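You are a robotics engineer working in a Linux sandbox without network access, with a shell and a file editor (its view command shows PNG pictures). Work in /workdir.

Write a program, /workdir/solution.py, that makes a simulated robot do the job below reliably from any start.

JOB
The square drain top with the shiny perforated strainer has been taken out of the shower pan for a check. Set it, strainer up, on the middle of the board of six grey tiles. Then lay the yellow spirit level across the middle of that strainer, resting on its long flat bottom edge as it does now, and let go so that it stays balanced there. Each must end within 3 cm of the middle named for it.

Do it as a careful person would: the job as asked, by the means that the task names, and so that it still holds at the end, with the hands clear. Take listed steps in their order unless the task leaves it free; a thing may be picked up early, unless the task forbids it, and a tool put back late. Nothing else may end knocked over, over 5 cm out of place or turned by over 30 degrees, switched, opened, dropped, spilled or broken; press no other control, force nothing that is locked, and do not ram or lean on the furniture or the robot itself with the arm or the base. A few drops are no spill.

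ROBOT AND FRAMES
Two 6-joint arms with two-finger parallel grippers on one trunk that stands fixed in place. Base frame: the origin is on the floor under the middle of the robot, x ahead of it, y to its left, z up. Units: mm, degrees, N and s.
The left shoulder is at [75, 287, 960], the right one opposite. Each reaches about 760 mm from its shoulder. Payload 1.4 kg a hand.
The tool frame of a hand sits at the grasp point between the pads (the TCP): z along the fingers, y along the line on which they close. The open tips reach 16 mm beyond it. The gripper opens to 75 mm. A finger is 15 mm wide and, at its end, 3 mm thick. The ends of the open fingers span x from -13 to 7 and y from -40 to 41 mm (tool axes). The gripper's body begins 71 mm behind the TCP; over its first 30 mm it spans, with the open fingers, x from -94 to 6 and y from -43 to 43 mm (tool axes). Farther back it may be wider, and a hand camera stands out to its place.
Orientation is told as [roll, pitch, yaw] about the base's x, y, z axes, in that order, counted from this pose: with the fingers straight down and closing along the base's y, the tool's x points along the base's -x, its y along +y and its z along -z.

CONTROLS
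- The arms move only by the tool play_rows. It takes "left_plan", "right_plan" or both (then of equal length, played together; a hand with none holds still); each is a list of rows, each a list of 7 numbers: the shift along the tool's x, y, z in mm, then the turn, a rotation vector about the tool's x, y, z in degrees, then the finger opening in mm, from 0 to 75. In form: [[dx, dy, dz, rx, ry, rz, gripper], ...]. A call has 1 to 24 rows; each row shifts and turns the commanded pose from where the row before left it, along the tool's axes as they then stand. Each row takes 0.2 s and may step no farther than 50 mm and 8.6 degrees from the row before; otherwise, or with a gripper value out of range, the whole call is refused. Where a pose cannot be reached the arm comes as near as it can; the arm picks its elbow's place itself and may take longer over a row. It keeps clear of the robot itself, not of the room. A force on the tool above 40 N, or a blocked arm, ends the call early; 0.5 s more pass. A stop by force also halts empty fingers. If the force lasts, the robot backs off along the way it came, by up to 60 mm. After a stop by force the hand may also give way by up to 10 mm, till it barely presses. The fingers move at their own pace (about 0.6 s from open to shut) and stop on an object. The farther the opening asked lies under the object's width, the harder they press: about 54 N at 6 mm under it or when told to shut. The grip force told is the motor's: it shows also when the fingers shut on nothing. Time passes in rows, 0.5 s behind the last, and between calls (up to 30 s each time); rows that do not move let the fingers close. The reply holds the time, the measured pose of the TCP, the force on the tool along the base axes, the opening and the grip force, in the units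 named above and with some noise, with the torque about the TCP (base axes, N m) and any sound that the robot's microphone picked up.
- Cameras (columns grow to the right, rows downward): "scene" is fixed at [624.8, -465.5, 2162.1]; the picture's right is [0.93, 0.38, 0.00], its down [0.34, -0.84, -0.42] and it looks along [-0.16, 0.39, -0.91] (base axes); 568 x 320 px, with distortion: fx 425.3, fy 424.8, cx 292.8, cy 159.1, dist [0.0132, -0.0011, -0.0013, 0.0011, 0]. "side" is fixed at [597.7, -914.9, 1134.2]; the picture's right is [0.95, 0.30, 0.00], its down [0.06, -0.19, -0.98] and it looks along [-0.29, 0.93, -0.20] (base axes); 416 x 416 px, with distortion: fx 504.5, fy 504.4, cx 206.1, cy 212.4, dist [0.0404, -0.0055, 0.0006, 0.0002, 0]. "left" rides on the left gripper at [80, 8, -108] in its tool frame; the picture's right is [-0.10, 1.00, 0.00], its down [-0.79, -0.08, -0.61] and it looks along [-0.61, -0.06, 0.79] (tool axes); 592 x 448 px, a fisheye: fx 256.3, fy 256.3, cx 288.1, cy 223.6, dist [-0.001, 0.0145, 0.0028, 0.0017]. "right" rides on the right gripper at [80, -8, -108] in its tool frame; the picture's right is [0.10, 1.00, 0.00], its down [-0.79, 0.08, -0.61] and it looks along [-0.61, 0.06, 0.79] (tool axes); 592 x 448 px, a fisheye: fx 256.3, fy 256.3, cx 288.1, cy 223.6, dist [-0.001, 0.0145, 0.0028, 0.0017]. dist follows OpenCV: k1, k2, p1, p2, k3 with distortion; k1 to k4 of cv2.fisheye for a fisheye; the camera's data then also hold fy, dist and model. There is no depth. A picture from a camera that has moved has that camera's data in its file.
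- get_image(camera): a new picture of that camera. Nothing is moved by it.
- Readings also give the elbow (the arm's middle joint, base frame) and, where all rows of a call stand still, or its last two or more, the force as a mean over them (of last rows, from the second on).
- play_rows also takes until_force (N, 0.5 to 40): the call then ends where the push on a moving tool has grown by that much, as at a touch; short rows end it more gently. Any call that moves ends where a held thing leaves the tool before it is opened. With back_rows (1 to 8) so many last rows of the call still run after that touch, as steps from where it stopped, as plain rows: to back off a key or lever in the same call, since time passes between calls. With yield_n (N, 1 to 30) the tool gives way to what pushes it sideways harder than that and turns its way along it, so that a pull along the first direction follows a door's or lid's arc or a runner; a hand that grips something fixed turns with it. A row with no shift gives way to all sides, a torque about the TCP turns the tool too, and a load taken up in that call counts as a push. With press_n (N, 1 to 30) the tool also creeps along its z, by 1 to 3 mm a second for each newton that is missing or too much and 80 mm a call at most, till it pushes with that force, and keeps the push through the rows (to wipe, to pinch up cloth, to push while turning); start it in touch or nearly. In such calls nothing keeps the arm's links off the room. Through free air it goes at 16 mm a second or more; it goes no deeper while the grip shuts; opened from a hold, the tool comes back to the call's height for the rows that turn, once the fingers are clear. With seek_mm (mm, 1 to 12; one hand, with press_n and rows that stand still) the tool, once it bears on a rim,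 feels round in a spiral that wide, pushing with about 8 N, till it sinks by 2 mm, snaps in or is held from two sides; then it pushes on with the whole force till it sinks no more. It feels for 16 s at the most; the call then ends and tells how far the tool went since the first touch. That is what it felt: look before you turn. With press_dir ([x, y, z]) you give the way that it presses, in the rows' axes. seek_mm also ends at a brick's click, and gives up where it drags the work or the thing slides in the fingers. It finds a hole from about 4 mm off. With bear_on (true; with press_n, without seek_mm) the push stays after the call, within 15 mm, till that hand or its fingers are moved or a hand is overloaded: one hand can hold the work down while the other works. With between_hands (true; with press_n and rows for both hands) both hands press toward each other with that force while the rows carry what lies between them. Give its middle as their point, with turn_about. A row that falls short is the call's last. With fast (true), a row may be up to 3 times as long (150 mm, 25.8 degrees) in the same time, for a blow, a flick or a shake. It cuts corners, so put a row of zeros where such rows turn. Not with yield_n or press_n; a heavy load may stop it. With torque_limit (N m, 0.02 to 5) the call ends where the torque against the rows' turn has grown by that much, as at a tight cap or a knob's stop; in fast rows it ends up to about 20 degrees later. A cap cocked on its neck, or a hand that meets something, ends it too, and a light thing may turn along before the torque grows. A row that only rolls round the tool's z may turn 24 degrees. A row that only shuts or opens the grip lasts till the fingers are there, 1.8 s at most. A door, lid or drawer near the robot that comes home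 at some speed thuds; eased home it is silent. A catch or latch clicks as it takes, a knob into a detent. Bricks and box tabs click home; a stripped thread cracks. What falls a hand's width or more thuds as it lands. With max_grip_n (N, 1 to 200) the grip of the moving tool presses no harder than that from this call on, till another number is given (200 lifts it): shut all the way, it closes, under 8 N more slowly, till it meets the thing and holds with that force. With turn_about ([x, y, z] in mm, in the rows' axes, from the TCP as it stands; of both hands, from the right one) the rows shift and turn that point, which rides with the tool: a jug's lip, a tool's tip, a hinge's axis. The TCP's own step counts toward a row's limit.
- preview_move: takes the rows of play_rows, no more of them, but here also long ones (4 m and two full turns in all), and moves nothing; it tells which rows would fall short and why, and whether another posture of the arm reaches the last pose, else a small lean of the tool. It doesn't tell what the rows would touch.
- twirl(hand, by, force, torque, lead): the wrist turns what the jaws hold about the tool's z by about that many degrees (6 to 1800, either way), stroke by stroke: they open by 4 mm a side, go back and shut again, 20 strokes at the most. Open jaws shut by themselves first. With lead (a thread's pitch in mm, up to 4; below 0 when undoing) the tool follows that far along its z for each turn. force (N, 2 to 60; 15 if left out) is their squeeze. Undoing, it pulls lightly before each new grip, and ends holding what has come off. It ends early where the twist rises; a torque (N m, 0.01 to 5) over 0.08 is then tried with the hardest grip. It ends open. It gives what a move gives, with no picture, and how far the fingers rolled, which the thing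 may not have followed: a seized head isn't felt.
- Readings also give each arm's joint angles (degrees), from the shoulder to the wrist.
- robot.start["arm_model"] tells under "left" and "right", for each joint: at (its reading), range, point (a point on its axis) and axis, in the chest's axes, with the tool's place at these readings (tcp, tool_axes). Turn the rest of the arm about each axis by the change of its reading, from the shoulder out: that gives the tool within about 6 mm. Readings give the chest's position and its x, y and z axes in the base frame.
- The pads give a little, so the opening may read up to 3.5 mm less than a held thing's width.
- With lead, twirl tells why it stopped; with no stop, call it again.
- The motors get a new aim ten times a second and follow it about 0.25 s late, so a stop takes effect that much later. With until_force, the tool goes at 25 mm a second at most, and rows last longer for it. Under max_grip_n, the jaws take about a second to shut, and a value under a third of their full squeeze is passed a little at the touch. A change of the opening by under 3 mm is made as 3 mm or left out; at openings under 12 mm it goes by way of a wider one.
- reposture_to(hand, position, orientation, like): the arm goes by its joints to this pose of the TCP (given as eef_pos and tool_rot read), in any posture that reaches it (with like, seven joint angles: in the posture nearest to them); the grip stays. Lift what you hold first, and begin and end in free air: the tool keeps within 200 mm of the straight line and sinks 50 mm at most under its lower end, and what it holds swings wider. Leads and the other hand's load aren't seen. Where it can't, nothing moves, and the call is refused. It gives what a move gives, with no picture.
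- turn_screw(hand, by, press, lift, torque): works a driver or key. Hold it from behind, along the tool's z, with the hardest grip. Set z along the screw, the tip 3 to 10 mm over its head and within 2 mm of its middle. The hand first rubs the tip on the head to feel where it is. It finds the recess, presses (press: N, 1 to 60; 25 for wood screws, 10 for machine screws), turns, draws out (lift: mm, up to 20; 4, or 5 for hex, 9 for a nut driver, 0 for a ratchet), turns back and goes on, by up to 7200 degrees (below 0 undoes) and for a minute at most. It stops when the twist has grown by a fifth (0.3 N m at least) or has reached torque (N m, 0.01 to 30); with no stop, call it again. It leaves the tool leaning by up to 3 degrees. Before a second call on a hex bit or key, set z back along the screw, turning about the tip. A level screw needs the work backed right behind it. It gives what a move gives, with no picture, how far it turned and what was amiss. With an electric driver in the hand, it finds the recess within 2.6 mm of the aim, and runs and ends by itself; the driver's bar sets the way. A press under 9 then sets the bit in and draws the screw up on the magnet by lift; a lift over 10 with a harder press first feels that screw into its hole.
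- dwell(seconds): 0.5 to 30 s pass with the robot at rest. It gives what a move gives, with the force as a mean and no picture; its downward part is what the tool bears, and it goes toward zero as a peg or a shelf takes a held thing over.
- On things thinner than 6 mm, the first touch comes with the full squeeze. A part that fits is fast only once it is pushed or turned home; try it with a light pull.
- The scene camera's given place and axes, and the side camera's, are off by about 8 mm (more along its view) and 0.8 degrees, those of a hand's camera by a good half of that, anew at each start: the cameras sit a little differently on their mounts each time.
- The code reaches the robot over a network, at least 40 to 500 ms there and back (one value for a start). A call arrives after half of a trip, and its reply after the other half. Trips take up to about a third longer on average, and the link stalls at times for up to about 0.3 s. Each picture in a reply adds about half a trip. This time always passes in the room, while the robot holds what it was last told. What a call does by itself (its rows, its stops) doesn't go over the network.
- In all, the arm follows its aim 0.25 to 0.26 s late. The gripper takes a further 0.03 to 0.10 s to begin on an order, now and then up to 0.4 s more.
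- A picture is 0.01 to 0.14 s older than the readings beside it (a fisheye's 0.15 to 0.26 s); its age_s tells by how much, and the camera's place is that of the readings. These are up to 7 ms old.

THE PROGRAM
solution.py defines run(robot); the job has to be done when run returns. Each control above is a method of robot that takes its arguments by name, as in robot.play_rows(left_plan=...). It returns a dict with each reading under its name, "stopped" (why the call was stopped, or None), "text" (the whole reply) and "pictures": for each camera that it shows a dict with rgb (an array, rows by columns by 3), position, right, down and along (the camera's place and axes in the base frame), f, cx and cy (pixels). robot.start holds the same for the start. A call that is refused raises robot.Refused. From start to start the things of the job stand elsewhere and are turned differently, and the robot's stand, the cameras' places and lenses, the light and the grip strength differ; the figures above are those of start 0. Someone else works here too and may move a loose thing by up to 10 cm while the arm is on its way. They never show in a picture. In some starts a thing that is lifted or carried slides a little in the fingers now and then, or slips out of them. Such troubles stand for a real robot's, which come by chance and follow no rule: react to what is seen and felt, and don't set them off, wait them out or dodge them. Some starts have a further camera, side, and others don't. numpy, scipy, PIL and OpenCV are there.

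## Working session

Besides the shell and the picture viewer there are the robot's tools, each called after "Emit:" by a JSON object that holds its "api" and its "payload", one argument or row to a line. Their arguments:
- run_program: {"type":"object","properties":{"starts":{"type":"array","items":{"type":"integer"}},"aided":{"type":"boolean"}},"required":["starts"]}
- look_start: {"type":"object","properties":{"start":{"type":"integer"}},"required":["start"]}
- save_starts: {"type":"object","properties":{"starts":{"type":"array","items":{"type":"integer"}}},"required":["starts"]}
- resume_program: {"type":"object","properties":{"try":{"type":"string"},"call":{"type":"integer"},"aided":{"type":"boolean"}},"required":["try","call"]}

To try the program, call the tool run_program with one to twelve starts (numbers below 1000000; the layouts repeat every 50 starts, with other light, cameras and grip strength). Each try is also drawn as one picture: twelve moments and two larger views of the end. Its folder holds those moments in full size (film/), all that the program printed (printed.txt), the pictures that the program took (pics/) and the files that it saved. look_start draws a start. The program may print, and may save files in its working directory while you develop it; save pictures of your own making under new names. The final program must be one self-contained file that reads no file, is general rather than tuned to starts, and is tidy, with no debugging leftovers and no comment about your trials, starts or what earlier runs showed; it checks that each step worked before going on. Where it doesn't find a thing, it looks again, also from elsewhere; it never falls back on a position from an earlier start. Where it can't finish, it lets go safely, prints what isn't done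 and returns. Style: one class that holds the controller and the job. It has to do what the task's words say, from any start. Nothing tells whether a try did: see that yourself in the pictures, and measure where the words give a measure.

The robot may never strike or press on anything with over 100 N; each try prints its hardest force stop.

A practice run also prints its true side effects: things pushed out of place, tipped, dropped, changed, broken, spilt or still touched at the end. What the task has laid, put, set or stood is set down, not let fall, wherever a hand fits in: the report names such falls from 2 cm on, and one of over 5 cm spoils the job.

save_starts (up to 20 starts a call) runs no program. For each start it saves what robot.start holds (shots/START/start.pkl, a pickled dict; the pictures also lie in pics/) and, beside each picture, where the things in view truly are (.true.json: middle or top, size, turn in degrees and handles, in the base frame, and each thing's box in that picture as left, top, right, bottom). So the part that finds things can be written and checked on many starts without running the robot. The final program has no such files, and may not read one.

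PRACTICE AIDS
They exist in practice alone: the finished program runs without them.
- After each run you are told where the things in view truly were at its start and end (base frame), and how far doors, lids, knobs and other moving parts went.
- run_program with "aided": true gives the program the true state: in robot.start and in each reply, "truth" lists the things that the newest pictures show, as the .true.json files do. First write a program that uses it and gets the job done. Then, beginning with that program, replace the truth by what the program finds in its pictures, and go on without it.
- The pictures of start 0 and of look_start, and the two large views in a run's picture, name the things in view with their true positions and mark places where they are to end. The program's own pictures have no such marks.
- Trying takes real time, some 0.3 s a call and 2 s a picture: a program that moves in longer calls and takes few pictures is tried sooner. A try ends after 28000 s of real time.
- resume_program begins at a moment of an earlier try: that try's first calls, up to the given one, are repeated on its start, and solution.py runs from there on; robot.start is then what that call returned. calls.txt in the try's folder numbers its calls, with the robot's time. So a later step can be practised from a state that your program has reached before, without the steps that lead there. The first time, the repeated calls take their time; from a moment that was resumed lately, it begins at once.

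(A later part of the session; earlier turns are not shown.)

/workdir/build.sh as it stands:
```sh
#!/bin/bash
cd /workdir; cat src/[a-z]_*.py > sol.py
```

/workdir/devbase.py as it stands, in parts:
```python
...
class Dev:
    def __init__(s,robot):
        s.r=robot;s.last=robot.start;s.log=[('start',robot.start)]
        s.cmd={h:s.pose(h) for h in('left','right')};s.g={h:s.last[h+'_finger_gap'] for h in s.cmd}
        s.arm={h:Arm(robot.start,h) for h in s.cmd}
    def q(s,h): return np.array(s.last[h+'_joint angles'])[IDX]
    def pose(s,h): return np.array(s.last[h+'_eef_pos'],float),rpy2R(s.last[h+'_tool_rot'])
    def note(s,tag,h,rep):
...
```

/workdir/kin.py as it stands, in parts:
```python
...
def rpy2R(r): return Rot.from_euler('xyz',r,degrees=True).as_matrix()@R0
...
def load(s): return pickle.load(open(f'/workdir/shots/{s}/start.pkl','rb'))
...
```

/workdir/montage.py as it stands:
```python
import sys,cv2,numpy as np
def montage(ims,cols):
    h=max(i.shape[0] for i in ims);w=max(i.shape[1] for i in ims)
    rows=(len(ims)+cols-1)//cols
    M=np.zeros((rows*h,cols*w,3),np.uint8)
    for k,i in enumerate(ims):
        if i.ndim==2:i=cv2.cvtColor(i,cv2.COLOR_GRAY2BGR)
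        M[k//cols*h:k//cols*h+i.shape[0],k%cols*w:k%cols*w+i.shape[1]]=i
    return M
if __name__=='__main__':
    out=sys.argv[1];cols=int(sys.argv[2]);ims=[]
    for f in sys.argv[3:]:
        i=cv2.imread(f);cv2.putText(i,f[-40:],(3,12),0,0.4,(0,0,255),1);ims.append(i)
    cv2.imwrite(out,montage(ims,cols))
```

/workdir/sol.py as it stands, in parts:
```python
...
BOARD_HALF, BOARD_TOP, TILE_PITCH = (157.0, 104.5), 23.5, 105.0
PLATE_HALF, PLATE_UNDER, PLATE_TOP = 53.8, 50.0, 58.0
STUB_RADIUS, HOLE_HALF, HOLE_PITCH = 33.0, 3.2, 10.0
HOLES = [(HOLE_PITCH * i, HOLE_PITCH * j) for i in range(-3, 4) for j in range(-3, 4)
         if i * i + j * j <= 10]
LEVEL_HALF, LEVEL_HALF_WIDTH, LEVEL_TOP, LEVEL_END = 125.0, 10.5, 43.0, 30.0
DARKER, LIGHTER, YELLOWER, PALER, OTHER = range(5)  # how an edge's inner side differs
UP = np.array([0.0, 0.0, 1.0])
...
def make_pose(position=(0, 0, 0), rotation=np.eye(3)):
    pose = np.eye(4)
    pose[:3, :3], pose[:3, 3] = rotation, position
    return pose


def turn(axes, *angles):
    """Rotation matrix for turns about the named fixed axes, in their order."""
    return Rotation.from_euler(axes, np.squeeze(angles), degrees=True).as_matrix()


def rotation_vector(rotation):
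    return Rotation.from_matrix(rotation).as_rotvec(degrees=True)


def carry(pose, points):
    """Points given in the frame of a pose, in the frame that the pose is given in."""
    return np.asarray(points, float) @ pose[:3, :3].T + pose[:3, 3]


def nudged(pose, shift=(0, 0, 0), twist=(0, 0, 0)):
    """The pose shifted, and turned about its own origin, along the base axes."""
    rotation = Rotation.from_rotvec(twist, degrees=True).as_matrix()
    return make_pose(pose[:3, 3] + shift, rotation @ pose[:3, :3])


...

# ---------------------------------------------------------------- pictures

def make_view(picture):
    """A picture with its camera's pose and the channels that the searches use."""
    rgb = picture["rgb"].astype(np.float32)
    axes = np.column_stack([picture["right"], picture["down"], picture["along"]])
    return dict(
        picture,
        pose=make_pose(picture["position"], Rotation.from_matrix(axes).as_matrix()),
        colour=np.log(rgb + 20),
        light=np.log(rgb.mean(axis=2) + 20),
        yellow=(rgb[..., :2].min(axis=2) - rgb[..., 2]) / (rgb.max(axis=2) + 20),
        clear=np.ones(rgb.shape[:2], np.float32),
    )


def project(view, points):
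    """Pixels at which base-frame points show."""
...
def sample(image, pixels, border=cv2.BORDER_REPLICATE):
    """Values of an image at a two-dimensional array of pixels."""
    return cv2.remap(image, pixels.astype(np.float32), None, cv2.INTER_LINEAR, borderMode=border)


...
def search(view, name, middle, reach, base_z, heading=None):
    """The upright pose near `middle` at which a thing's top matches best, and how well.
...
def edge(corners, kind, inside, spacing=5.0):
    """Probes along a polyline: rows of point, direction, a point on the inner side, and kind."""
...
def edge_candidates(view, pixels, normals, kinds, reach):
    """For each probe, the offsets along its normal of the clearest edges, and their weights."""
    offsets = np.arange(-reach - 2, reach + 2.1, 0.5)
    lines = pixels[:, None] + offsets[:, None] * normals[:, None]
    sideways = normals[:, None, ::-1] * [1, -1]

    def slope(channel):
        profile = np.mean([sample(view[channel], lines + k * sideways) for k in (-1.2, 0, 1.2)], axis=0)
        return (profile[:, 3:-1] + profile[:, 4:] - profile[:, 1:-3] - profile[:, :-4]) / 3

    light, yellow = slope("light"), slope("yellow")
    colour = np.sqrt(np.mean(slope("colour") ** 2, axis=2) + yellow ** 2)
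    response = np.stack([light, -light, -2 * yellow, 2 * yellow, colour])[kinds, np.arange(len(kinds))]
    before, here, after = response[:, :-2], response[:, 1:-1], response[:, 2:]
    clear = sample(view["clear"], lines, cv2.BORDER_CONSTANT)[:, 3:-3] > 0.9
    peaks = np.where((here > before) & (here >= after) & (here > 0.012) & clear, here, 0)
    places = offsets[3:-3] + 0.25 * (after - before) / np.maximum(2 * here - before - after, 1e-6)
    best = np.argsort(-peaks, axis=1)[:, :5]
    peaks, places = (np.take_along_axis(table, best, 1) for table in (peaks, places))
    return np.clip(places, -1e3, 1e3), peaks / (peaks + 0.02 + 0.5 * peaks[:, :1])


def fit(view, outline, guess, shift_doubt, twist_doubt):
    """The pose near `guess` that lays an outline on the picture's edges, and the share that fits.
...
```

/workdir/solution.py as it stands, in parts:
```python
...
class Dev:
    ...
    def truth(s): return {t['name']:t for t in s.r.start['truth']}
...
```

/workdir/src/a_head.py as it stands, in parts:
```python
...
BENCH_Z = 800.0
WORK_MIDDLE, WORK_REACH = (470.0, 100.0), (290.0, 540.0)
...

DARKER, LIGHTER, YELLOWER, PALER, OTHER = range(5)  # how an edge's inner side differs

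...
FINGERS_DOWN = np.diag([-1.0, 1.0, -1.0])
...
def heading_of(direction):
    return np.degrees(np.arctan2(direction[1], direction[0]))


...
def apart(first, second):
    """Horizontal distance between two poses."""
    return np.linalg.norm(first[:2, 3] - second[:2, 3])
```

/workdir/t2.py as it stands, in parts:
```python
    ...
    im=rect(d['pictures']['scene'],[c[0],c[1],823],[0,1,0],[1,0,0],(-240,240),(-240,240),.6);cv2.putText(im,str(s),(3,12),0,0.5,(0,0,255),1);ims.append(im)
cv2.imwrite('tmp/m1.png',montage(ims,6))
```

```bash
cd /workdir; cat > calib_f.py <<'E'
import sol,os,pickle
from sol import *
from kin import load,rpy2R
from montage import montage
np.set_printoptions(precision=1,suppress=True,linewidth=150)
def tool(d,h): return make_pose(d[h+'_eef_pos'],rpy2R(d[h+'_tool_rot']))
V0=np.array([[-40,0,-32],[-6,0,14],[3,0.3,15],[4,2,14],[7,6,-14],[8,20,-46]],float)
def outline(V,gap):
    rows=[]
    for s in(-1,1):
        W=(V+[0,gap/2,0])*[1,s,1]
        for k in range(len(V)-1):
            rows+=edge(W[k:k+2],DARKER,(np.array([-5,1+gap/2,-20]))*[1,s,1],spacing=np.linalg.norm(W[k+1]-W[k])/[14,3,1,7,9][k])
    return rows
data=[]
for s in list(range(30))+list(range(50,60)):
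    d=load(s)
    for h in('left','right'):data.append((make_view(d['pictures'][h]),tool(d,h),d[h+'_finger_gap'],h))
V=V0.copy()
for it in range(3):
    obs=[];X=[];Q=[]
    for v,T,g,h in data:
        P,q=fit(v,lambda eye:outline(V,g),T,3,.5);pix,nor,pl,lk,pr=sol.DBG
        # relaxed matches
        pl,w=edge_candidates(v,pix,nor,np.zeros(len(pix),int),4);ok=w[:,0]>.4
        obs.append((pix+nor*pl[:,:1],nor,ok));X.append(np.r_[P[:3,3]-T[:3,3],rotation_vector(P[:3,:3]@T[:3,:3].T)]);Q.append(q)
    X=np.array(X);print('q',np.percentile(Q,[0,10,50]));
    for h in(0,1):print('mean',X[h::2].mean(0),'sd',X[h::2].std(0))
    def f(x):
        Vn=x[:18].reshape(6,3);o=[(Vn-V0).ravel()/np.array([[9,.05,9],[9,.2,9],[4,.5,4],[4,2,4],[4,4,9],[4,6,9]]).ravel()];pts=np.array(outline(Vn,75))[:,:3]
        for (v,T,g,h),(p,n,ok),y in zip(data,obs,x[18:].reshape(-1,6)):
            o+=[np.sum((project(v,carry(nudged(T,y[:3],y[3:]),pts))-p)*n,1)*ok/.7,y[:3]/3,y[3:]/.5]
        return np.concatenate(o)
    n=len(obs[0][0])+6;import scipy.sparse as sp
    S=sp.lil_matrix((18+n*len(data),18+6*len(data)));S[:,:18]=1
    for i in range(len(data)):S[18+n*i:18+n*i+n,18+6*i:24+6*i]=1
    r=least_squares(f,np.r_[V.ravel(),X.ravel()],jac_sparsity=S,loss='soft_l1',max_nfev=40,x_scale='jac');V=r.x[:18].reshape(6,3);print(V.round(1).tolist(),np.sqrt(np.mean(r.fun**2)))
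ims=[]
for v,T,g,h in data[:6]:
    P,q=fit(v,lambda eye:outline(V,g),T,3,.5);im=cv2.resize(v['rgb'][160:340,130:450,::-1],None,fx=2,fy=2)
    for u in project(v,carry(P,np.array(outline(V,g))[:,:3])):cv2.circle(im,tuple(int(round(a)) for a in (u-[130,160]+.5)*2-.5),1,(0,0,255),-1)
    ims.append(im)
cv2.imwrite('tmp/m1.png',montage(ims,3))
E
time python3 calib_f.py
```

```text
q [0.7 0.8 0.9]
mean [-1.4  0.3  0.6 -0.   0.6  0.1] sd [3.4 2.9 4.2 0.2 0.2 0.1]
mean [-1.4 -0.1  0.6  0.   0.7 -0.1] sd [3.8 3.  4.8 0.1 0.2 0.1]
[[-39.4, 0.0, -34.2], [-2.5, -1.6, 9.0], [6.4, -1.0, 10.8], [9.0, 0.5, 12.5], [9.5, 5.4, -16.7], [11.0, 20.7, -56.1]] 0.5280805052717018
q [0.9 1.  1. ]
mean [-0.3  0.5  0.4 -0.   0.2  0. ] sd [3.5 2.8 4.2 0.2 0.1 0.1]
mean [-0.2 -0.3  0.4 -0.1  0.1 -0. ] sd [3.8 3.  4.8 0.2 0.1 0.1]
[[-39.1, 0.0, -34.2], [-3.0, -1.6, 8.6], [7.5, -0.9, 11.4], [9.4, 0.5, 10.8], [9.4, 5.6, -17.0], [13.2, 28.4, -80.2]] 0.5356760812475332
q [0.8 0.9 0.9]
mean [-0.3  0.5  0.4 -0.1  0.1  0. ] sd [3.5 2.8 4.2 0.2 0.2 0.1]
mean [-0.2 -0.3  0.4 -0.   0.1 -0. ] sd [3.8 3.  4.8 0.2 0.1 0.1]
[[-38.7, 0.0, -33.6], [-2.3, -1.9, 7.3], [10.3, -1.3, 10.3], [9.9, 0.8, 6.9], [9.7, 5.4, -17.6], [13.7, 46.3, -122.0]] 0.9824559621153741
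real	1m5.203s
user	1m2.724s
sys	0m1.105s
```

View /workdir/tmp/m1.png

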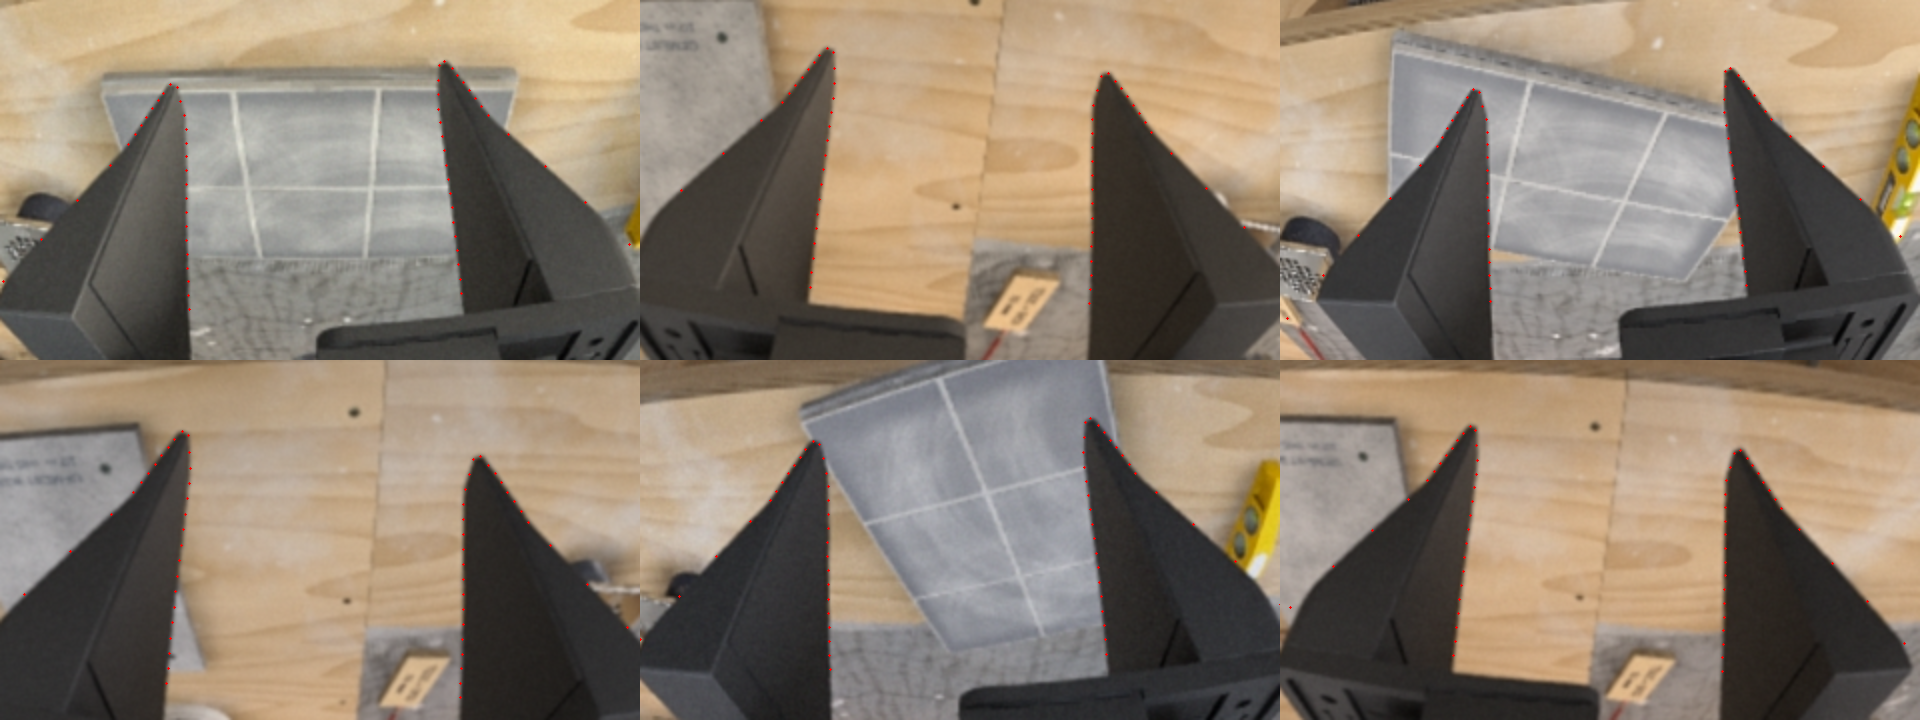

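```bash
cd /workdir; python3 - <<'E'
s=open('src/d_fit.py').read()
old=s[s.index('    def slope(channel):'):s.index('    response = np.stack')]
new='''    rgb, yellow = (np.mean([sample(view[channel], lines + k * sideways) for k in (-1.2, 0, 1.2)], axis=0)
                   for channel in ("rgb", "yellow"))
    rgb, yellow = ((profile[:, 3:-1] + profile[:, 4:] - profile[:, 1:-3] - profile[:, :-4]) / 3
                   for profile in (rgb / (rgb.mean(axis=(1, 2), keepdims=True) + 20), yellow))
    light, colour = rgb.mean(axis=2), np.sqrt(np.mean(rgb ** 2, axis=2) + yellow ** 2)
'''
s=s.replace(old,new).replace("    sideways = normals[:, None, ::-1] * [1, -1]\n\n","    sideways = normals[:, None, ::-1] * [1, -1]\n")
open('src/d_fit.py','w').write(s)
s=open('src/b_vision.py').read()
s=s.replace("        colour=np.log(rgb + 20),\n","        rgb=rgb,\n")
open('src/b_vision.py','w').write(s)
E
cat > src/e_outlines.py <<'E'


# ---------------------------------------------------------------- outlines

FINGER = np.array([[-39.4, 0, -34.2], [-2.5, -1.6, 9], [6.4, -1, 10.8], [9, 0.5, 12],
                   [9.5, 5.4, -16.7], [11, 20.7, -56]])
SQUARE = np.array([[1, -1], [1, 1], [-1, 1], [-1, -1], [1, -1]])


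def at_height(points, z):
    return np.column_stack([points, np.full(len(points), z)])


def fingers(gap):
    """Corners of the two fingers, as a hand camera sees them, in the tool frame."""
    return [(FINGER + (0, gap / 2, 0)) * (1, side, 1) for side in (-1, 1)]


def finger_outline(gap):
    return [probe for finger in fingers(gap)
            for probe in edge(finger, DARKER, finger[[0, 2, 4]].mean(axis=0), 3.5)]


def board_outline(eye):
    probes = edge(at_height(SQUARE * BOARD_HALF, BOARD_TOP), OTHER, (0, 0, BOARD_TOP), 25)
    for x, y in ((0, 0), (-TILE_PITCH / 2, None), (TILE_PITCH / 2, None)):
        for side in (-2.4, 2.4):
            ends = ([(-150, side), (150, side)] if y == 0 else [(x + side, -98), (x + side, 98)])
            probes += edge(at_height(ends, BOARD_TOP), LIGHTER, (x, 0, BOARD_TOP), 14)
    return probes


def drain_outline(eye):
    """The plate's rim, the part of the stub that the plate leaves in sight, and the holes."""
    probes = []
    corners = SQUARE * PLATE_HALF
    facing = [np.dot(a + b, eye[:2]) > 2 * PLATE_HALF ** 2 for a, b in zip(corners, corners[1:])]
    for k in range(4):
        if facing[k] or eye[2] > PLATE_TOP + 12:
            probes += edge(at_height(corners[k:k + 2], PLATE_TOP), OTHER, UP, 6)
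        if facing[k]:
            probes += edge(at_height(corners[k:k + 2], PLATE_UNDER), OTHER, UP, 6)
        if facing[k] != facing[k - 1]:
            probes += edge([(*corners[k], PLATE_UNDER), (*corners[k], PLATE_TOP)], OTHER, UP, 3)
    half = np.arccos(min(1, STUB_RADIUS / (np.hypot(*eye[:2]) + 1e-9))) + 1e-3
    angles = np.arctan2(eye[1], eye[0]) + np.linspace(-half, half, 21)
    foot = at_height(STUB_RADIUS * np.column_stack([np.cos(angles), np.sin(angles)]), 0)
    path = [foot[0] + PLATE_UNDER * UP, *foot, foot[-1] + PLATE_UNDER * UP]
    for probe in edge(path, DARKER, 25 * UP, 2.5):
        rise = (PLATE_UNDER - 2 - probe[2]) / max(eye[2] - probe[2], 1e-3)
        if np.abs(probe[:2] + rise * (eye[:2] - probe[:2])).max() > PLATE_HALF:
            probes.append(probe)
    if eye[2] - PLATE_TOP > 0.5 * np.hypot(*eye[:2]):
        for hole in HOLES:
            probes += edge(at_height(SQUARE * HOLE_HALF + hole, PLATE_TOP), DARKER, (*hole, PLATE_TOP), 7)
    return probes


def level_outline(eye):
    """The level's yellow silhouette and the white patches on its top."""
    middle = 20 * UP
    width = LEVEL_HALF_WIDTH
    probes = []
    for side in (-1, 1):
        if side * eye[1] > width + 3:
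            probes += edge([(-LEVEL_HALF, side * width, 0), (LEVEL_HALF, side * width, 0)],
                           YELLOWER, middle)
        for end in (-1, 1):
            if side * eye[1] < width + 3:
                ridge = [(LEVEL_HALF, width, LEVEL_END), (50, width, LEVEL_TOP), (20, width, LEVEL_TOP)]
                probes += edge(np.multiply(ridge, (end, side, 1)), YELLOWER, middle * LEVEL_TOP / 20, 4)
            patch = np.multiply([(22, 7.5, LEVEL_TOP), (42, 7.5, LEVEL_TOP)], (end, side, 1))
            probes += edge(patch, PALER, (33 * end, 0, LEVEL_TOP), 5)
    for end in (-1, 1):
        z = 0 if end * eye[0] > LEVEL_HALF else LEVEL_END
        probes += edge([(end * LEVEL_HALF, -8, z), (end * LEVEL_HALF, 8, z)], YELLOWER, middle, 2)
        for x in (19.5, 48):
            probes += edge([(end * x, -4, LEVEL_TOP), (end * x, 4, LEVEL_TOP)], PALER,
                           (33 * end, 0, LEVEL_TOP), 1.3)
    return probes


def shade(view, points, margin=4):
    """Marks what lies behind these base-frame points as hidden."""
    hull = cv2.convexHull(np.int32(project(view, points)))
    cv2.fillConvexPoly(view["clear"], hull, 0)
    cv2.polylines(view["clear"], [hull], True, 0, 2 * margin)
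E
./build.sh; cat > dv.py <<'E'
import sol,os,pickle
from sol import *
from kin import load,rpy2R
from montage import montage
np.set_printoptions(precision=1,suppress=True,linewidth=150)
def tool(d,h): return make_pose(d[h+'_eef_pos'],rpy2R(d[h+'_tool_rot']))
def draw(v,outline,P,z=3,box=None,txt=''):
    pr=np.array(outline(carry(np.linalg.inv(P),v['pose'][:3,3])));U=project(v,carry(P,pr[:,:3]))
    if box is None:
        Uc=np.clip(U,0,[591,447]);c=(Uc.min(0)+Uc.max(0))/2;h=max((Uc.max(0)-Uc.min(0)).max()/2+12,40)
    else:c,h=box
    S=int(160*z);k=S/2/h
    im=cv2.warpAffine((v['rgb'][...,::-1]*(.7+.3*v['clear'][...,None])).astype(np.uint8),np.array([[k,0,S/2-c[0]*k],[0,k,S/2-c[1]*k]]),(S,S),flags=cv2.INTER_CUBIC)
    for u in U:cv2.circle(im,tuple(int(round(a)) for a in np.clip((u-c)*k+S/2,-99,9999)),1,(0,0,255),-1)
    cv2.putText(im,txt,(3,14),0,.5,(255,0,0),2)
    return im
def runviews(run):
    L=pickle.load(open(f'runs/{run}/log.pkl','rb'));st=L[0][1];M={};out=[];last=st
    for h in('left','right'):
        v=make_view(st['pictures'][h]);T=tool(st,h);P,q=fit(v,lambda e:finger_outline(75),T,4,.5);M[h]=np.linalg.inv(P)@v['pose']
    for t,r in L[1:]:
        if 'time' in r:last=r
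        for h,p in r.get('pictures',{}).items():
            if h in M:
                v=make_view(p);T=tool(last,h);v['pose']=T@M[h];v['clear'][300:]=0
                for f in fingers(last[h+'_finger_gap']):shade(v,carry(T,f))
                out.append((h,v,T,{x['name']:x for x in r['truth']}))
    return out
def dpose(P,G): return np.r_[P[:3,3]-G[:3,3],rotation_vector(P[:3,:3]@G[:3,:3].T)]
E
cat > t4.py <<'E'
from dv import *
ims=[]
for run in('004_start0','004_start10'):
  for k,(h,v,T,tr) in enumerate(runviews(run)):
    if h=='right':n,o,y='square drain top',drain_outline,-12
    elif k==0:n,o='tiled sample board',board_outline;y=tr[n]['yaw']
    else:n,o,y='torpedo level',level_outline,0
    G=make_pose([*tr[n]['centre'][:2],800],turn('z',y))
    P,q=fit(v,o,G,8,3);print(run,k,n,dpose(P,G),round(q,2));
    if k in(0,1,2,5,6,7,9,4):ims.append(draw(v,o,P,txt=f'{k} {q:.2f}'))
cv2.imwrite('tmp/m1.png',montage(ims[:12],4))
E
time python3 t4.py
```

```text
004_start0 0 tiled sample board [-2.6  7.2 -5.5  0.2  2.3  0.4] 0.89
004_start0 1 torpedo level [-11.5  -5.9   3.9  -0.3   3.9  -0.2] 0.78
004_start0 2 torpedo level [-9.9  1.6  1.2  7.1  3.5 -0.5] 0.59
004_start0 3 square drain top [ 2.9 -2.5 -6.6 -0.9  0.2  1.7] 0.96
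004_start0 4 square drain top [-0.4 -3.9 -2.2 -0.4  1.2  2. ] 1.0
004_start0 5 square drain top [  6.5   3.7 -12.8   1.1   0.    2.4] 0.97
004_start0 6 square drain top [ 1.3 -6.5 -0.1 -3.  -1.1 -0.5] 0.85
004_start0 7 square drain top [-1.9 -5.2 -1.  -2.  -0.5 -0.5] 0.82
004_start0 8 square drain top [-1.8 -4.8 -0.9 -1.6 -1.1 -1.1] 0.82
004_start0 9 square drain top [-0.6 -4.3 -1.3 -1.3 -1.2 -1. ] 0.86
004_start10 0 tiled sample board [-1.7 19.4 -7.4  2.3  1.6 -1.9] 0.92
004_start10 1 torpedo level [-11.3   4.8   4.1  -3.3   4.   -1.5] 0.76
004_start10 2 torpedo level [-7.4 -1.8 -1.1 -6.2  2.7 -1.6] 0.72
004_start10 3 square drain top [ 2.4  4.4 -8.1  1.5 -0.1  0.7] 0.99
004_start10 4 square drain top [-2.6 -0.4 -3.1  1.   1.6 -0. ] 0.96
004_start10 5 square drain top [-0.3  5.  -2.9  1.8  0.9  0.4] 0.94
004_start10 6 square drain top [-7.1 -5.1  5.1 -1.2  0.8  1.2] 0.84
004_start10 7 square drain top [-7.7 -4.7  3.3 -0.2  0.7  0.4] 0.85
004_start10 8 square drain top [-4.9 -5.1  1.9  0.1  0.3 -0. ] 0.87
004_start10 9 square drain top [-4.8 -4.6  1.6  0.4  0.3 -1. ] 0.88
real	0m5.453s
user	0m5.472s
sys	0m0.183s
```

View /workdir/tmp/m1.png

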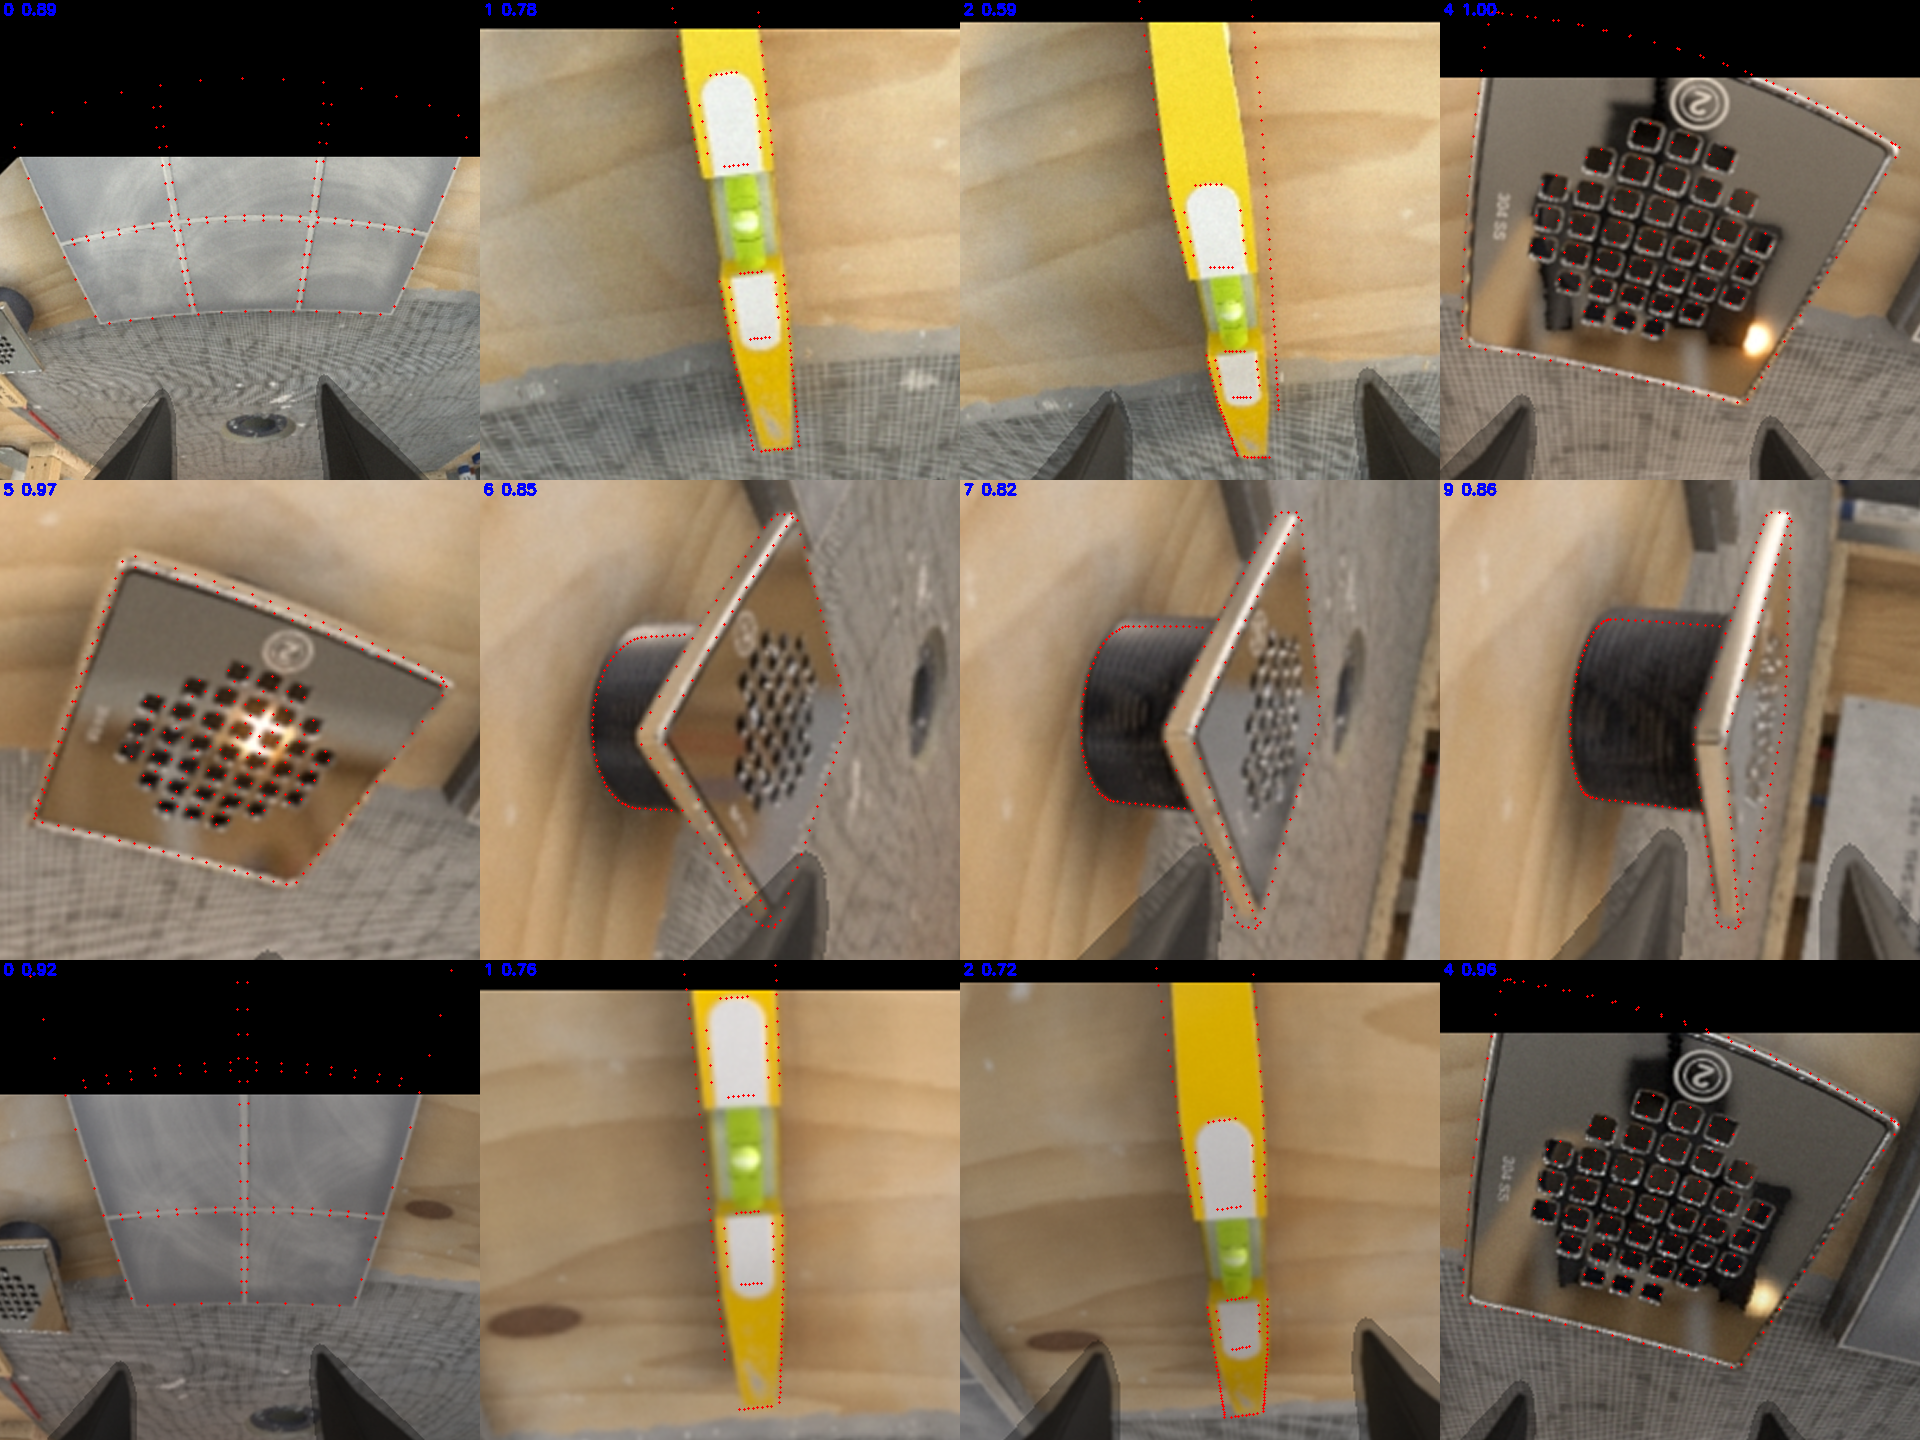

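```bash
cd /workdir; sed -i 's/^STUB_RADIUS, HOLE_HALF, HOLE_PITCH = .*/STUB_RADIUS, HOLE_HALF, HOLE_PITCH = 35.0, 3.2, 9.8/; s/PLATE_HALF, PLATE_UNDER, PLATE_TOP = .*/PLATE_HALF, PLATE_UNDER, PLATE_TOP = 54.0, 50.0, 58.0/' src/a_head.py; sed -i 's/for x in (19.5, 48)/for x in (18.5, 51)/' src/e_outlines.py
cat > src/f_job.py <<'E'


# ---------------------------------------------------------------- grips

def rim_pinch(heading, pitch, distance=PINCH_DISTANCE, rise=0.0):
    """Tool pose for the rim, from the drain top's foot: fingers level, one above the other."""
    level_hand = np.array([[0.0, 0, 1], [1, 0, 0], [0, 1, 0]])
    place = turn("z", heading) @ (-distance, 0, PINCH_HEIGHT + rise)
    return make_pose(place, turn("yz", pitch, heading) @ level_hand)


def top_grip(lean, back=0.0, rise=0.0):
    """Tool pose for the level, in its frame: fingers down, their tips leaning along it."""
    return make_pose((-back, 0, GRIP_HEIGHT + rise), turn("y", -lean) @ FINGERS_DOWN)


def unturned(pose):
    """The pose with its tilt but without its turn about the vertical."""
    axis = np.cross(UP, pose[:3, 2])
    return make_pose(pose[:3, 3], Rotation.from_rotvec(axis).as_matrix())


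class Setback(Exception):
    """A step did not work out; the scene has to be looked at anew."""


class DrainJob:
    def __init__(self, robot):
        self.robot = robot
        self.state = robot.start
        self.aim = {hand: self.tool(hand) for hand in HANDS}
        self.opening = {hand: self.gap(hand) for hand in HANDS}
        self.mount = {hand: self.measure_mount(hand) for hand in HANDS}

    # ------------------------------------------------------------ readings and kinematics

    def tool(self, hand):
        rotation = turn("xyz", *self.state[hand + "_tool_rot"]) @ FINGERS_DOWN
        return make_pose(self.state[hand + "_eef_pos"], rotation)

    def gap(self, hand):
        return self.state[hand + "_finger_gap"]

    def joints(self, hand):
        return np.array(self.state[hand + "_joint angles"])[JOINTS]

    def pose_at(self, hand, joints):
        model = self.robot.start["arm_model"][hand]
        points, axes, readings = (np.array(model[key])[JOINTS] for key in ("point", "axis", "at"))
        turns = Rotation.from_rotvec(axes * (joints - readings)[:, None], degrees=True).as_matrix()
        pose = make_pose(self.robot.start["chest position"], np.transpose(self.robot.start["chest axes"]))
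        for point, rotation in zip(points, turns):
            pose = pose @ make_pose(point - rotation @ point, rotation)
        return pose @ make_pose(model["tcp"], Rotation.from_matrix(np.transpose(model["tool_axes"])).as_matrix())

    def joints_for(self, hand, pose, seed):
        """Joint angles for a pose, and how far they stay from their limits (below 0: out of reach)."""
        low, high = np.array(self.robot.start["arm_model"][hand]["range"])[JOINTS].T

        def miss(joints):
            now = self.pose_at(hand, joints)
            return np.r_[now[:3, 3] - pose[:3, 3], 3 * rotation_vector(now[:3, :3] @ pose[:3, :3].T)]

        found = least_squares(miss, np.clip(seed, low + 1, high - 1), bounds=(low, high),
                              xtol=1e-4, ftol=1e-3, max_nfev=30)
        error = np.linalg.norm(found.fun)
        return found.x, (-error if error > 1 else min((found.x - low).min(), (high - found.x).min()))

    def leeway(self, hand, poses):
        """The least distance from a joint limit over a series of poses."""
        joints, least = WORK_JOINTS[hand], np.inf
        for pose in poses:
            joints, margin = self.joints_for(hand, pose, joints)
            least = min(least, margin)
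            if least < 0:
                break
        return least

    # ------------------------------------------------------------ motion

    def play(self, hand, poses):
        """Leads the commanded pose through `poses`, one row each."""
        while poses:
            part, poses = poses[:24], poses[24:]
            steps = [np.linalg.inv(a) @ b for a, b in zip([self.aim[hand]] + part, part)]
            rows = [np.r_[step[:3, 3], rotation_vector(step[:3, :3]), self.opening[hand]].tolist()
                    for step in steps]
            self.state = self.robot.play_rows(**{hand + "_plan": rows})
            self.aim[hand] = part[-1]
            trouble = self.state["stopped"] or next((key for key in self.state if "out of reach" in key), None)
            if trouble:
                self.aim[hand] = self.tool(hand)
                raise Setback(f"the {hand} arm's move ended early ({trouble})")

    def line(self, hand, goal, stride=20.0):
        """Moves the commanded pose straight to a goal, by `stride` a row."""
        start = self.aim[hand]
        shift = goal[:3, 3] - start[:3, 3]
        twist = rotation_vector(goal[:3, :3] @ start[:3, :3].T)
        count = int(max(np.linalg.norm(shift) / stride, np.linalg.norm(twist) / min(6, stride / 3))) + 1
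        self.play(hand, [nudged(start, shift * k / count, twist * k / count) for k in range(1, count + 1)])

    def swing(self, hand, joints):
        """Moves by the joints to a posture, in free air."""
        start, _ = self.joints_for(hand, self.aim[hand], self.joints(hand))
        count = int(np.abs(joints - start).sum() / 7) + 1
        self.play(hand, [self.pose_at(hand, start + (joints - start) * k / count) for k in range(1, count + 1)])

    def swing_to(self, hand, pose):
        joints, margin = self.joints_for(hand, pose, WORK_JOINTS[hand])
        if margin < 0:
            raise Setback(f"the {hand} arm cannot reach the pose it needs")
        self.swing(hand, joints)

    def reach(self, hand, goal, stride=20.0, within=2.5, tries=3):
        """Brings the measured pose to a goal, making up for sag and friction."""
        for _ in range(tries):
            now = self.tool(hand)
            shift = goal[:3, 3] - now[:3, 3]
            twist = rotation_vector(goal[:3, :3] @ now[:3, :3].T)
            if np.linalg.norm(shift) < within and np.linalg.norm(twist) < 1.5:
                break
            aim = nudged(self.aim[hand], shift, twist)
            excess = aim[:3, 3] - goal[:3, 3]
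            aim[:3, 3] = goal[:3, 3] + np.clip(excess, -MOST_LEAD, MOST_LEAD)
            self.line(hand, aim, stride)

    def set_down(self, hand, goal):
        """Lowers the load to just under `goal`, or till the arm bears on it."""
        floor = goal[2, 3] - 3
        while self.tool(hand)[2, 3] > floor + 1 and self.tool(hand)[2, 3] - self.aim[hand][2, 3] < BEARING_LAG:
            drop = np.clip(self.tool(hand)[2, 3] - floor, 3, 8)
            self.line(hand, nudged(self.aim[hand], -drop * UP), 3)

    def grip(self, hand, opening, rest=None):
        self.opening[hand] = opening
        start = self.aim[hand]
        self.play(hand, [start if rest is None else rest] * 4)

    def park(self, hand):
        self.opening[hand] = 75.0
        self.swing(hand, PARK_JOINTS)

    # ------------------------------------------------------------ seeing

    def measure_mount(self, hand):
        """The camera's pose in the tool frame, corrected by where the fingers show."""
        view = make_view(self.state["pictures"][hand])
        seen, quality = fit(view, lambda eye: finger_outline(self.gap(hand)), self.tool(hand), 4, 0.4)
        return np.linalg.inv(seen if quality > 0.6 else self.tool(hand)) @ view["pose"]

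    def view(self, camera):
        view = make_view(self.robot.get_image(camera=camera)["pictures"][camera])
        if camera in HANDS:
            tool = self.tool(camera)
            view["pose"] = tool @ self.mount[camera]
            view["clear"][int(0.67 * len(view["clear"])):] = 0
            for finger in fingers(self.gap(camera)):
                shade(view, carry(tool, finger))
        return view

    def locate(self, view, name, guess, doubt, twist=3.0):
        """A thing's pose in a hand's picture, sought within about twice `doubt` of a guess."""
        offsets = [(0, 0, 0)]
        if doubt > 8:
            offsets += [turn("z", angle) @ (1.5 * doubt, 0, 0) for angle in range(0, 360, 60)]
        found = [fit(view, OUTLINES[name], nudged(guess, offset), min(doubt, 9), twist) for offset in offsets]
        pose, quality = max(found, key=lambda result: result[1])
        self.note(name, view, pose, quality, guess)
        if quality < 0.55:
            raise Setback(f"the {name} is not where it was")
        return pose

    def note(self, *args):
        pass

    def survey(self):
        """Poses of the board, the drain top and the level, from the scene camera."""
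        view = self.view("scene")
        level, level_match = search(view, "level", WORK_MIDDLE, WORK_REACH, BENCH_Z)
        drain, drain_match = search(view, "drain", WORK_MIDDLE, WORK_REACH, BENCH_Z)
        board, board_match = search(view, "board", WORK_MIDDLE, WORK_REACH, BENCH_Z)
        if np.all(np.abs(carry(np.linalg.inv(board), drain[:3, 3])[:2]) < BOARD_HALF):
            drain, drain_match = search(view, "drain", drain[:2, 3], 24, BENCH_Z + BOARD_TOP)
        if apart(level, drain) < 90:
            level, level_match = search(view, "level", level[:2, 3], 60, drain[2, 3] + PLATE_TOP)
        self.note("survey", board, drain, level, (board_match, drain_match, level_match))
        return board, drain, level

    # ------------------------------------------------------------ the drain top

    def plan_pinch(self, foot, corner=None):
        """Heading and pitch of the pinch that leave the right arm's joints the most room."""
        best = (-np.inf, None)
        for pitch in (5, 8, 11):
            for heading in range(20, 111, 5):
                poses = [foot @ rim_pinch(heading, pitch, *place) for place in
                         ((PINCH_DISTANCE, 0), (PINCH_DISTANCE, 50), (ENTRY_DISTANCE, 0), LOOK_PLACE)]
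                room = self.leeway("right", poses)
                off_corner = 0 if corner is None else abs((heading - corner + 45) % 90 - 45)
                merit = min(room, 16) - 0.2 * off_corner - pitch + 0.02 * room
                if room > 2 and merit > best[0]:
                    best = (merit, (heading, pitch))
            if best[0] > 6:
                break
        if best[1] is None:
            raise Setback("the right hand cannot reach the drain top's place")
        return best[1]

    def pick_drain(self, drain):
        """Pinches the rim and lifts; gives the drain top's pose in the tool frame."""
        hand = "right"
        heading, pitch = self.plan_pinch(unturned(drain), heading_of(drain[:3, 0]) + 45)
        self.note("plan", heading, pitch)
        self.opening[hand] = PINCH_OPENING
        self.swing_to(hand, unturned(drain) @ rim_pinch(heading, pitch + 10, LOOK_PLACE[0], 130))
        self.line(hand, unturned(drain) @ rim_pinch(heading, pitch, *LOOK_PLACE))
        drain = self.locate(self.view(hand), "drain", drain, 15)
        for distance in (ENTRY_DISTANCE, 85, PINCH_DISTANCE):
            self.reach(hand, unturned(drain) @ rim_pinch(heading, pitch, distance), 12)
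            drain = self.locate(self.view(hand), "drain", drain, 4, 1.5)
        self.grip(hand, 0.0)
        if not 5 < self.gap(hand) < 14:
            raise Setback("the fingers did not close on the rim")
        return heading, pitch, drain

    def move_drain(self, board, drain):
        hand = "right"
        target = make_pose(board[:3, 3] + BOARD_TOP * UP)
        new_heading, new_pitch = self.plan_pinch(target)
        heading, pitch, seen = self.pick_drain(drain)
        shift = seen[:3, 3] - drain[:3, 3]
        rise = target[2, 3] - drain[2, 3] + CARRY_CLEARANCE + 8
        self.reach(hand, unturned(seen) @ rim_pinch(heading, pitch, rise=rise), 8)
        held = self.locate(self.view(hand), "drain", self.tool(hand) @ np.linalg.inv(
            unturned(seen) @ rim_pinch(heading, 0)) @ seen, 4, 3)
        target = nudged(target, shift)
        self.reach(hand, target @ rim_pinch(new_heading, new_pitch, rise=CARRY_CLEARANCE + 8), 16)
        self.view(hand)
        self.view("scene")
        self.set_down(hand, target @ rim_pinch(new_heading, new_pitch))
        self.view(hand)
        self.grip(hand, PINCH_OPENING, target @ rim_pinch(new_heading, new_pitch))
        self.view(hand)
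        self.line(hand, target @ rim_pinch(new_heading, new_pitch, ENTRY_DISTANCE), 10)
        self.view(hand)
        self.line(hand, target @ rim_pinch(new_heading, new_pitch + 10, LOOK_PLACE[0], 130))
        self.park(hand)

    # ------------------------------------------------------------ the level

    def move_level(self, drain, level):
        hand = "left"
        if level[0, 0] < 0:
            level = nudged(level, twist=180 * UP)
        base = carry(make_pose(self.robot.start["chest position"]), self.robot.start["arm_model"][hand]["point"][0])
        heading = heading_of(drain[:3, 3] - base)
        target = make_pose(drain[:3, 3] + PLATE_TOP * UP, turn("z", heading))
        for lean in (20, 25, 30, 35):
            poses = [level @ top_grip(lean, 45, 125), level @ top_grip(lean), target @ top_grip(lean, rise=50)]
            if self.leeway(hand, [nudged(pose, 20 * turn("z", heading)[0]) for pose in poses]) > 10:
                break
        self.note("plan", heading, lean)
        self.opening[hand] = 75.0
        self.swing_to(hand, level @ top_grip(lean, 45, 125))
        seen = self.locate(self.view(hand), "level", level, 15)
        for rise in (50, 0):
            upright = make_pose(seen[:3, 3], turn("z", heading_of(seen[:3, 0])))
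            self.reach(hand, upright @ top_grip(lean, rise=rise), 12)
            seen = self.locate(self.view(hand), "level", seen, 4, 1.5)
        self.grip(hand, 0.0)
        if not 15 < self.gap(hand) < 25:
            raise Setback("the fingers did not close on the level")
        in_hand = np.linalg.inv(self.tool(hand)) @ seen
        self.reach(hand, upright @ top_grip(lean, rise=target[2, 3] - level[2, 3] + 25), 12)
        in_hand = np.linalg.inv(self.tool(hand)) @ self.locate(self.view(hand), "level", self.tool(hand) @ in_hand, 3, 3)
        self.reach(hand, target @ make_pose((-30, 80, 30)) @ top_grip(lean), 16, tries=2)
        doubt = 15
        for rise in (25, 10, None):
            view = self.view(hand)
            held = self.locate(view, "level", self.tool(hand) @ in_hand, 2, 2)
            in_hand = np.linalg.inv(self.tool(hand)) @ held
            shade(view, carry(held, LEVEL_CORNERS))
            drain = self.locate(view, "drain", drain, doubt, 3 if doubt > 8 else 1.5)
            doubt = 3
            target = unturned(drain) @ make_pose(PLATE_TOP * UP, turn("z", heading))
            centre = carry(np.linalg.inv(in_hand), (0, 0, 0))
            goal = target @ np.linalg.inv(in_hand)
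            if rise is not None:
                self.reach(hand, nudged(goal, rise * UP), 10)
        self.set_down(hand, goal)
        self.view(hand)
        self.grip(hand, 60.0, nudged(self.aim[hand], (self.tool(hand)[2, 3] - self.aim[hand][2, 3]) * UP))
        self.view(hand)
        self.line(hand, goal @ make_pose((0, 0, -75)), 10)
        self.view(hand)
        self.line(hand, nudged(self.aim[hand], turn("z", heading) @ (-60, 0, 50)))
        self.park(hand)

    def run(self):
        self.park("left")
        board, drain, level = self.survey()
        self.move_drain(board, drain)
        board, drain, level = self.survey()
        self.move_level(drain, level)
        self.survey()


def run(robot):
    DrainJob(robot).run()
E
python3 - <<'E'
s=open('src/a_head.py').read()
s=s.replace("DARKER, LIGHTER,",'''HANDS = ("left", "right")
JOINTS = [0, 1, 3, 4, 5, 6]  # the third reading is no joint
PARK_JOINTS = np.array([-60.0, 5, 90, 75, 90, 0])
WORK_JOINTS = {"left": np.array([0.0, 40, 60, 50, 90, 0]), "right": np.array([0.0, 45, 115, -50, 35, 70])}
MOST_LEAD = 25.0    # how far a command may lie from its goal to make up for sag
BEARING_LAG = 12.0  # the tool stays this far over its command only if something holds it up

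PINCH_DISTANCE, PINCH_HEIGHT, PINCH_OPENING = 57.0, 53.5, 34.0
ENTRY_DISTANCE, LOOK_PLACE = 115.0, (140.0, 55.0)
CARRY_CLEARANCE = 12.0
GRIP_HEIGHT = 26.0

DARKER, LIGHTER,''')
open('src/a_head.py','w').write(s)
s=open('src/e_outlines.py').read()
s=s.replace("def shade(",'''OUTLINES = {"board": board_outline, "drain": drain_outline, "level": level_outline}
LEVEL_CORNERS = [(x, y, z) for x in np.linspace(-LEVEL_HALF, LEVEL_HALF, 11)
                 for y in (-LEVEL_HALF_WIDTH, LEVEL_HALF_WIDTH)
                 for z in (0, np.interp(abs(x), (50, LEVEL_HALF), (LEVEL_TOP, LEVEL_END)))]


def shade(''')
open('src/e_outlines.py','w').write(s)
E
cat > devtail.py <<'E'


# ======== development wrapper ========
import pickle as _pk, traceback as _tb, time as _time
np.set_printoptions(precision=1,suppress=True,linewidth=170)
_NM={'board':'tiled sample board','drain':'square drain top','level':'torpedo level'}
class _Rob:
    def __init__(s,r):
        s._r=r;s.start=r.start;s.Refused=r.Refused;s.log=[('start',r.start)];s.truth={};s._t(r.start);s.n=0
    def _t(s,rep):
        for t in rep.get('truth',[]):
            if t['name'] in _NM.values():
                o=s.truth.get(t['name'])
                if o is not None and rep.get('taken') and (np.abs(np.subtract(o['centre'],t['centre'])).max()>1.5 or abs(o['tilt']-t['tilt'])>1):
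                    print('   ~',t['name'][:6],t['centre'],t['yaw'],'tilt',t['tilt'])
                if o is None or rep.get('taken'):s.truth[t['name']]=t
    def __getattr__(s,k):
        f=getattr(s._r,k)
        def g(**kw):
            rep=f(**kw);s.n+=1;s.log.append((k,rep));s._t(dict(rep,taken=k=='get_image'));return rep
        return g
class _Dev(DrainJob):
    def play(s,hand,poses,*a,**k):
        try: super().play(hand,poses,*a,**k)
        finally:
            T=s.tool(hand);A=s.aim[hand]
            print(f"#{s.robot.n} t{s.state['time']} {hand[0]} n{len(poses)}",T[:3,3],'err',T[:3,3]-A[:3,3],rotation_vector(T[:3,:3]@A[:3,:3].T),'gap',s.gap(hand),'F',s.state[hand+'_wrist_force'],'q',s.joints(hand).round().astype(int))
    def note(s,name,*a):
        if name=='survey':
            o=''
            for n,p,m in zip(_NM,a[:3],a[3]):
                t=s.robot.truth.get(_NM[n]);o+=f' {n} {m:.2f} '+(str(None) if p is None else f'{p[:3,3]} {heading_of(p[:3,0]):.0f}'+(f" e{p[:2,3]-t['centre'][:2]}" if t else ''))
            print('SURVEY',o)
        elif name in _NM:
            v,p,q,g=a;t=s.robot.truth.get(_NM[name]);h={'board':12,'drain':29,'level':21.5}[name]
            s.robot.log.append(('fit',dict(name=name,pose=p,q=q,guess=g,cam=v['pose'],clear=np.packbits(v['clear']>.5))))
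            print(f'  FIT#{s.robot.n} {name} q{q:.2f}',p[:3,3],f'yaw {heading_of(p[:3,0]):.0f} up',np.degrees(p[:2,2]),'d',p[:3,3]-g[:3,3],*(('e',carry(p,h*UP)-t['centre']) if t else ()))
        else: print('  NOTE',name,*a)
def run(robot):
    r=_Rob(robot)
    try: _Dev(r).run()
    except Exception: print(_tb.format_exc())
    finally:
        _pk.dump(r.log,open('log.pkl','wb'));print('\n'*3+' '*1900+'.')
E
cat > build.sh <<'E'
#!/bin/bash
cd /workdir; cat src/[a-z]_*.py > sol.py; cat sol.py devtail.py > solution.py
E
./build.sh; cat > t5.py <<'E'
from dv import *
import time
class R: start=load(2)
J=DrainJob(R)
for c,cor in [((480,-170),33),((580,-270),33),((480,-270),33),((580,-170),33),((360,0),None),((360,180),None),((520,140),None),((500,-20),None)]:
    t=time.time();print(c,J.plan_pinch(make_pose((*c,800 if cor else 823)),cor),time.time()-t)
E
python3 t5.py
```

```text
(480, -170) (50, 11) 3.272210121154785
(580, -270) (40, 5) 1.1021943092346191
(480, -270) (35, 11) 2.322937250137329
(580, -170) (50, 5) 0.7531344890594482
(360, 0) (75, 11) 1.9160544872283936
(360, 180) (95, 5) 0.9704289436340332
(520, 140) (75, 5) 0.9201388359069824
(500, -20) (70, 5) 0.8019428253173828
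```

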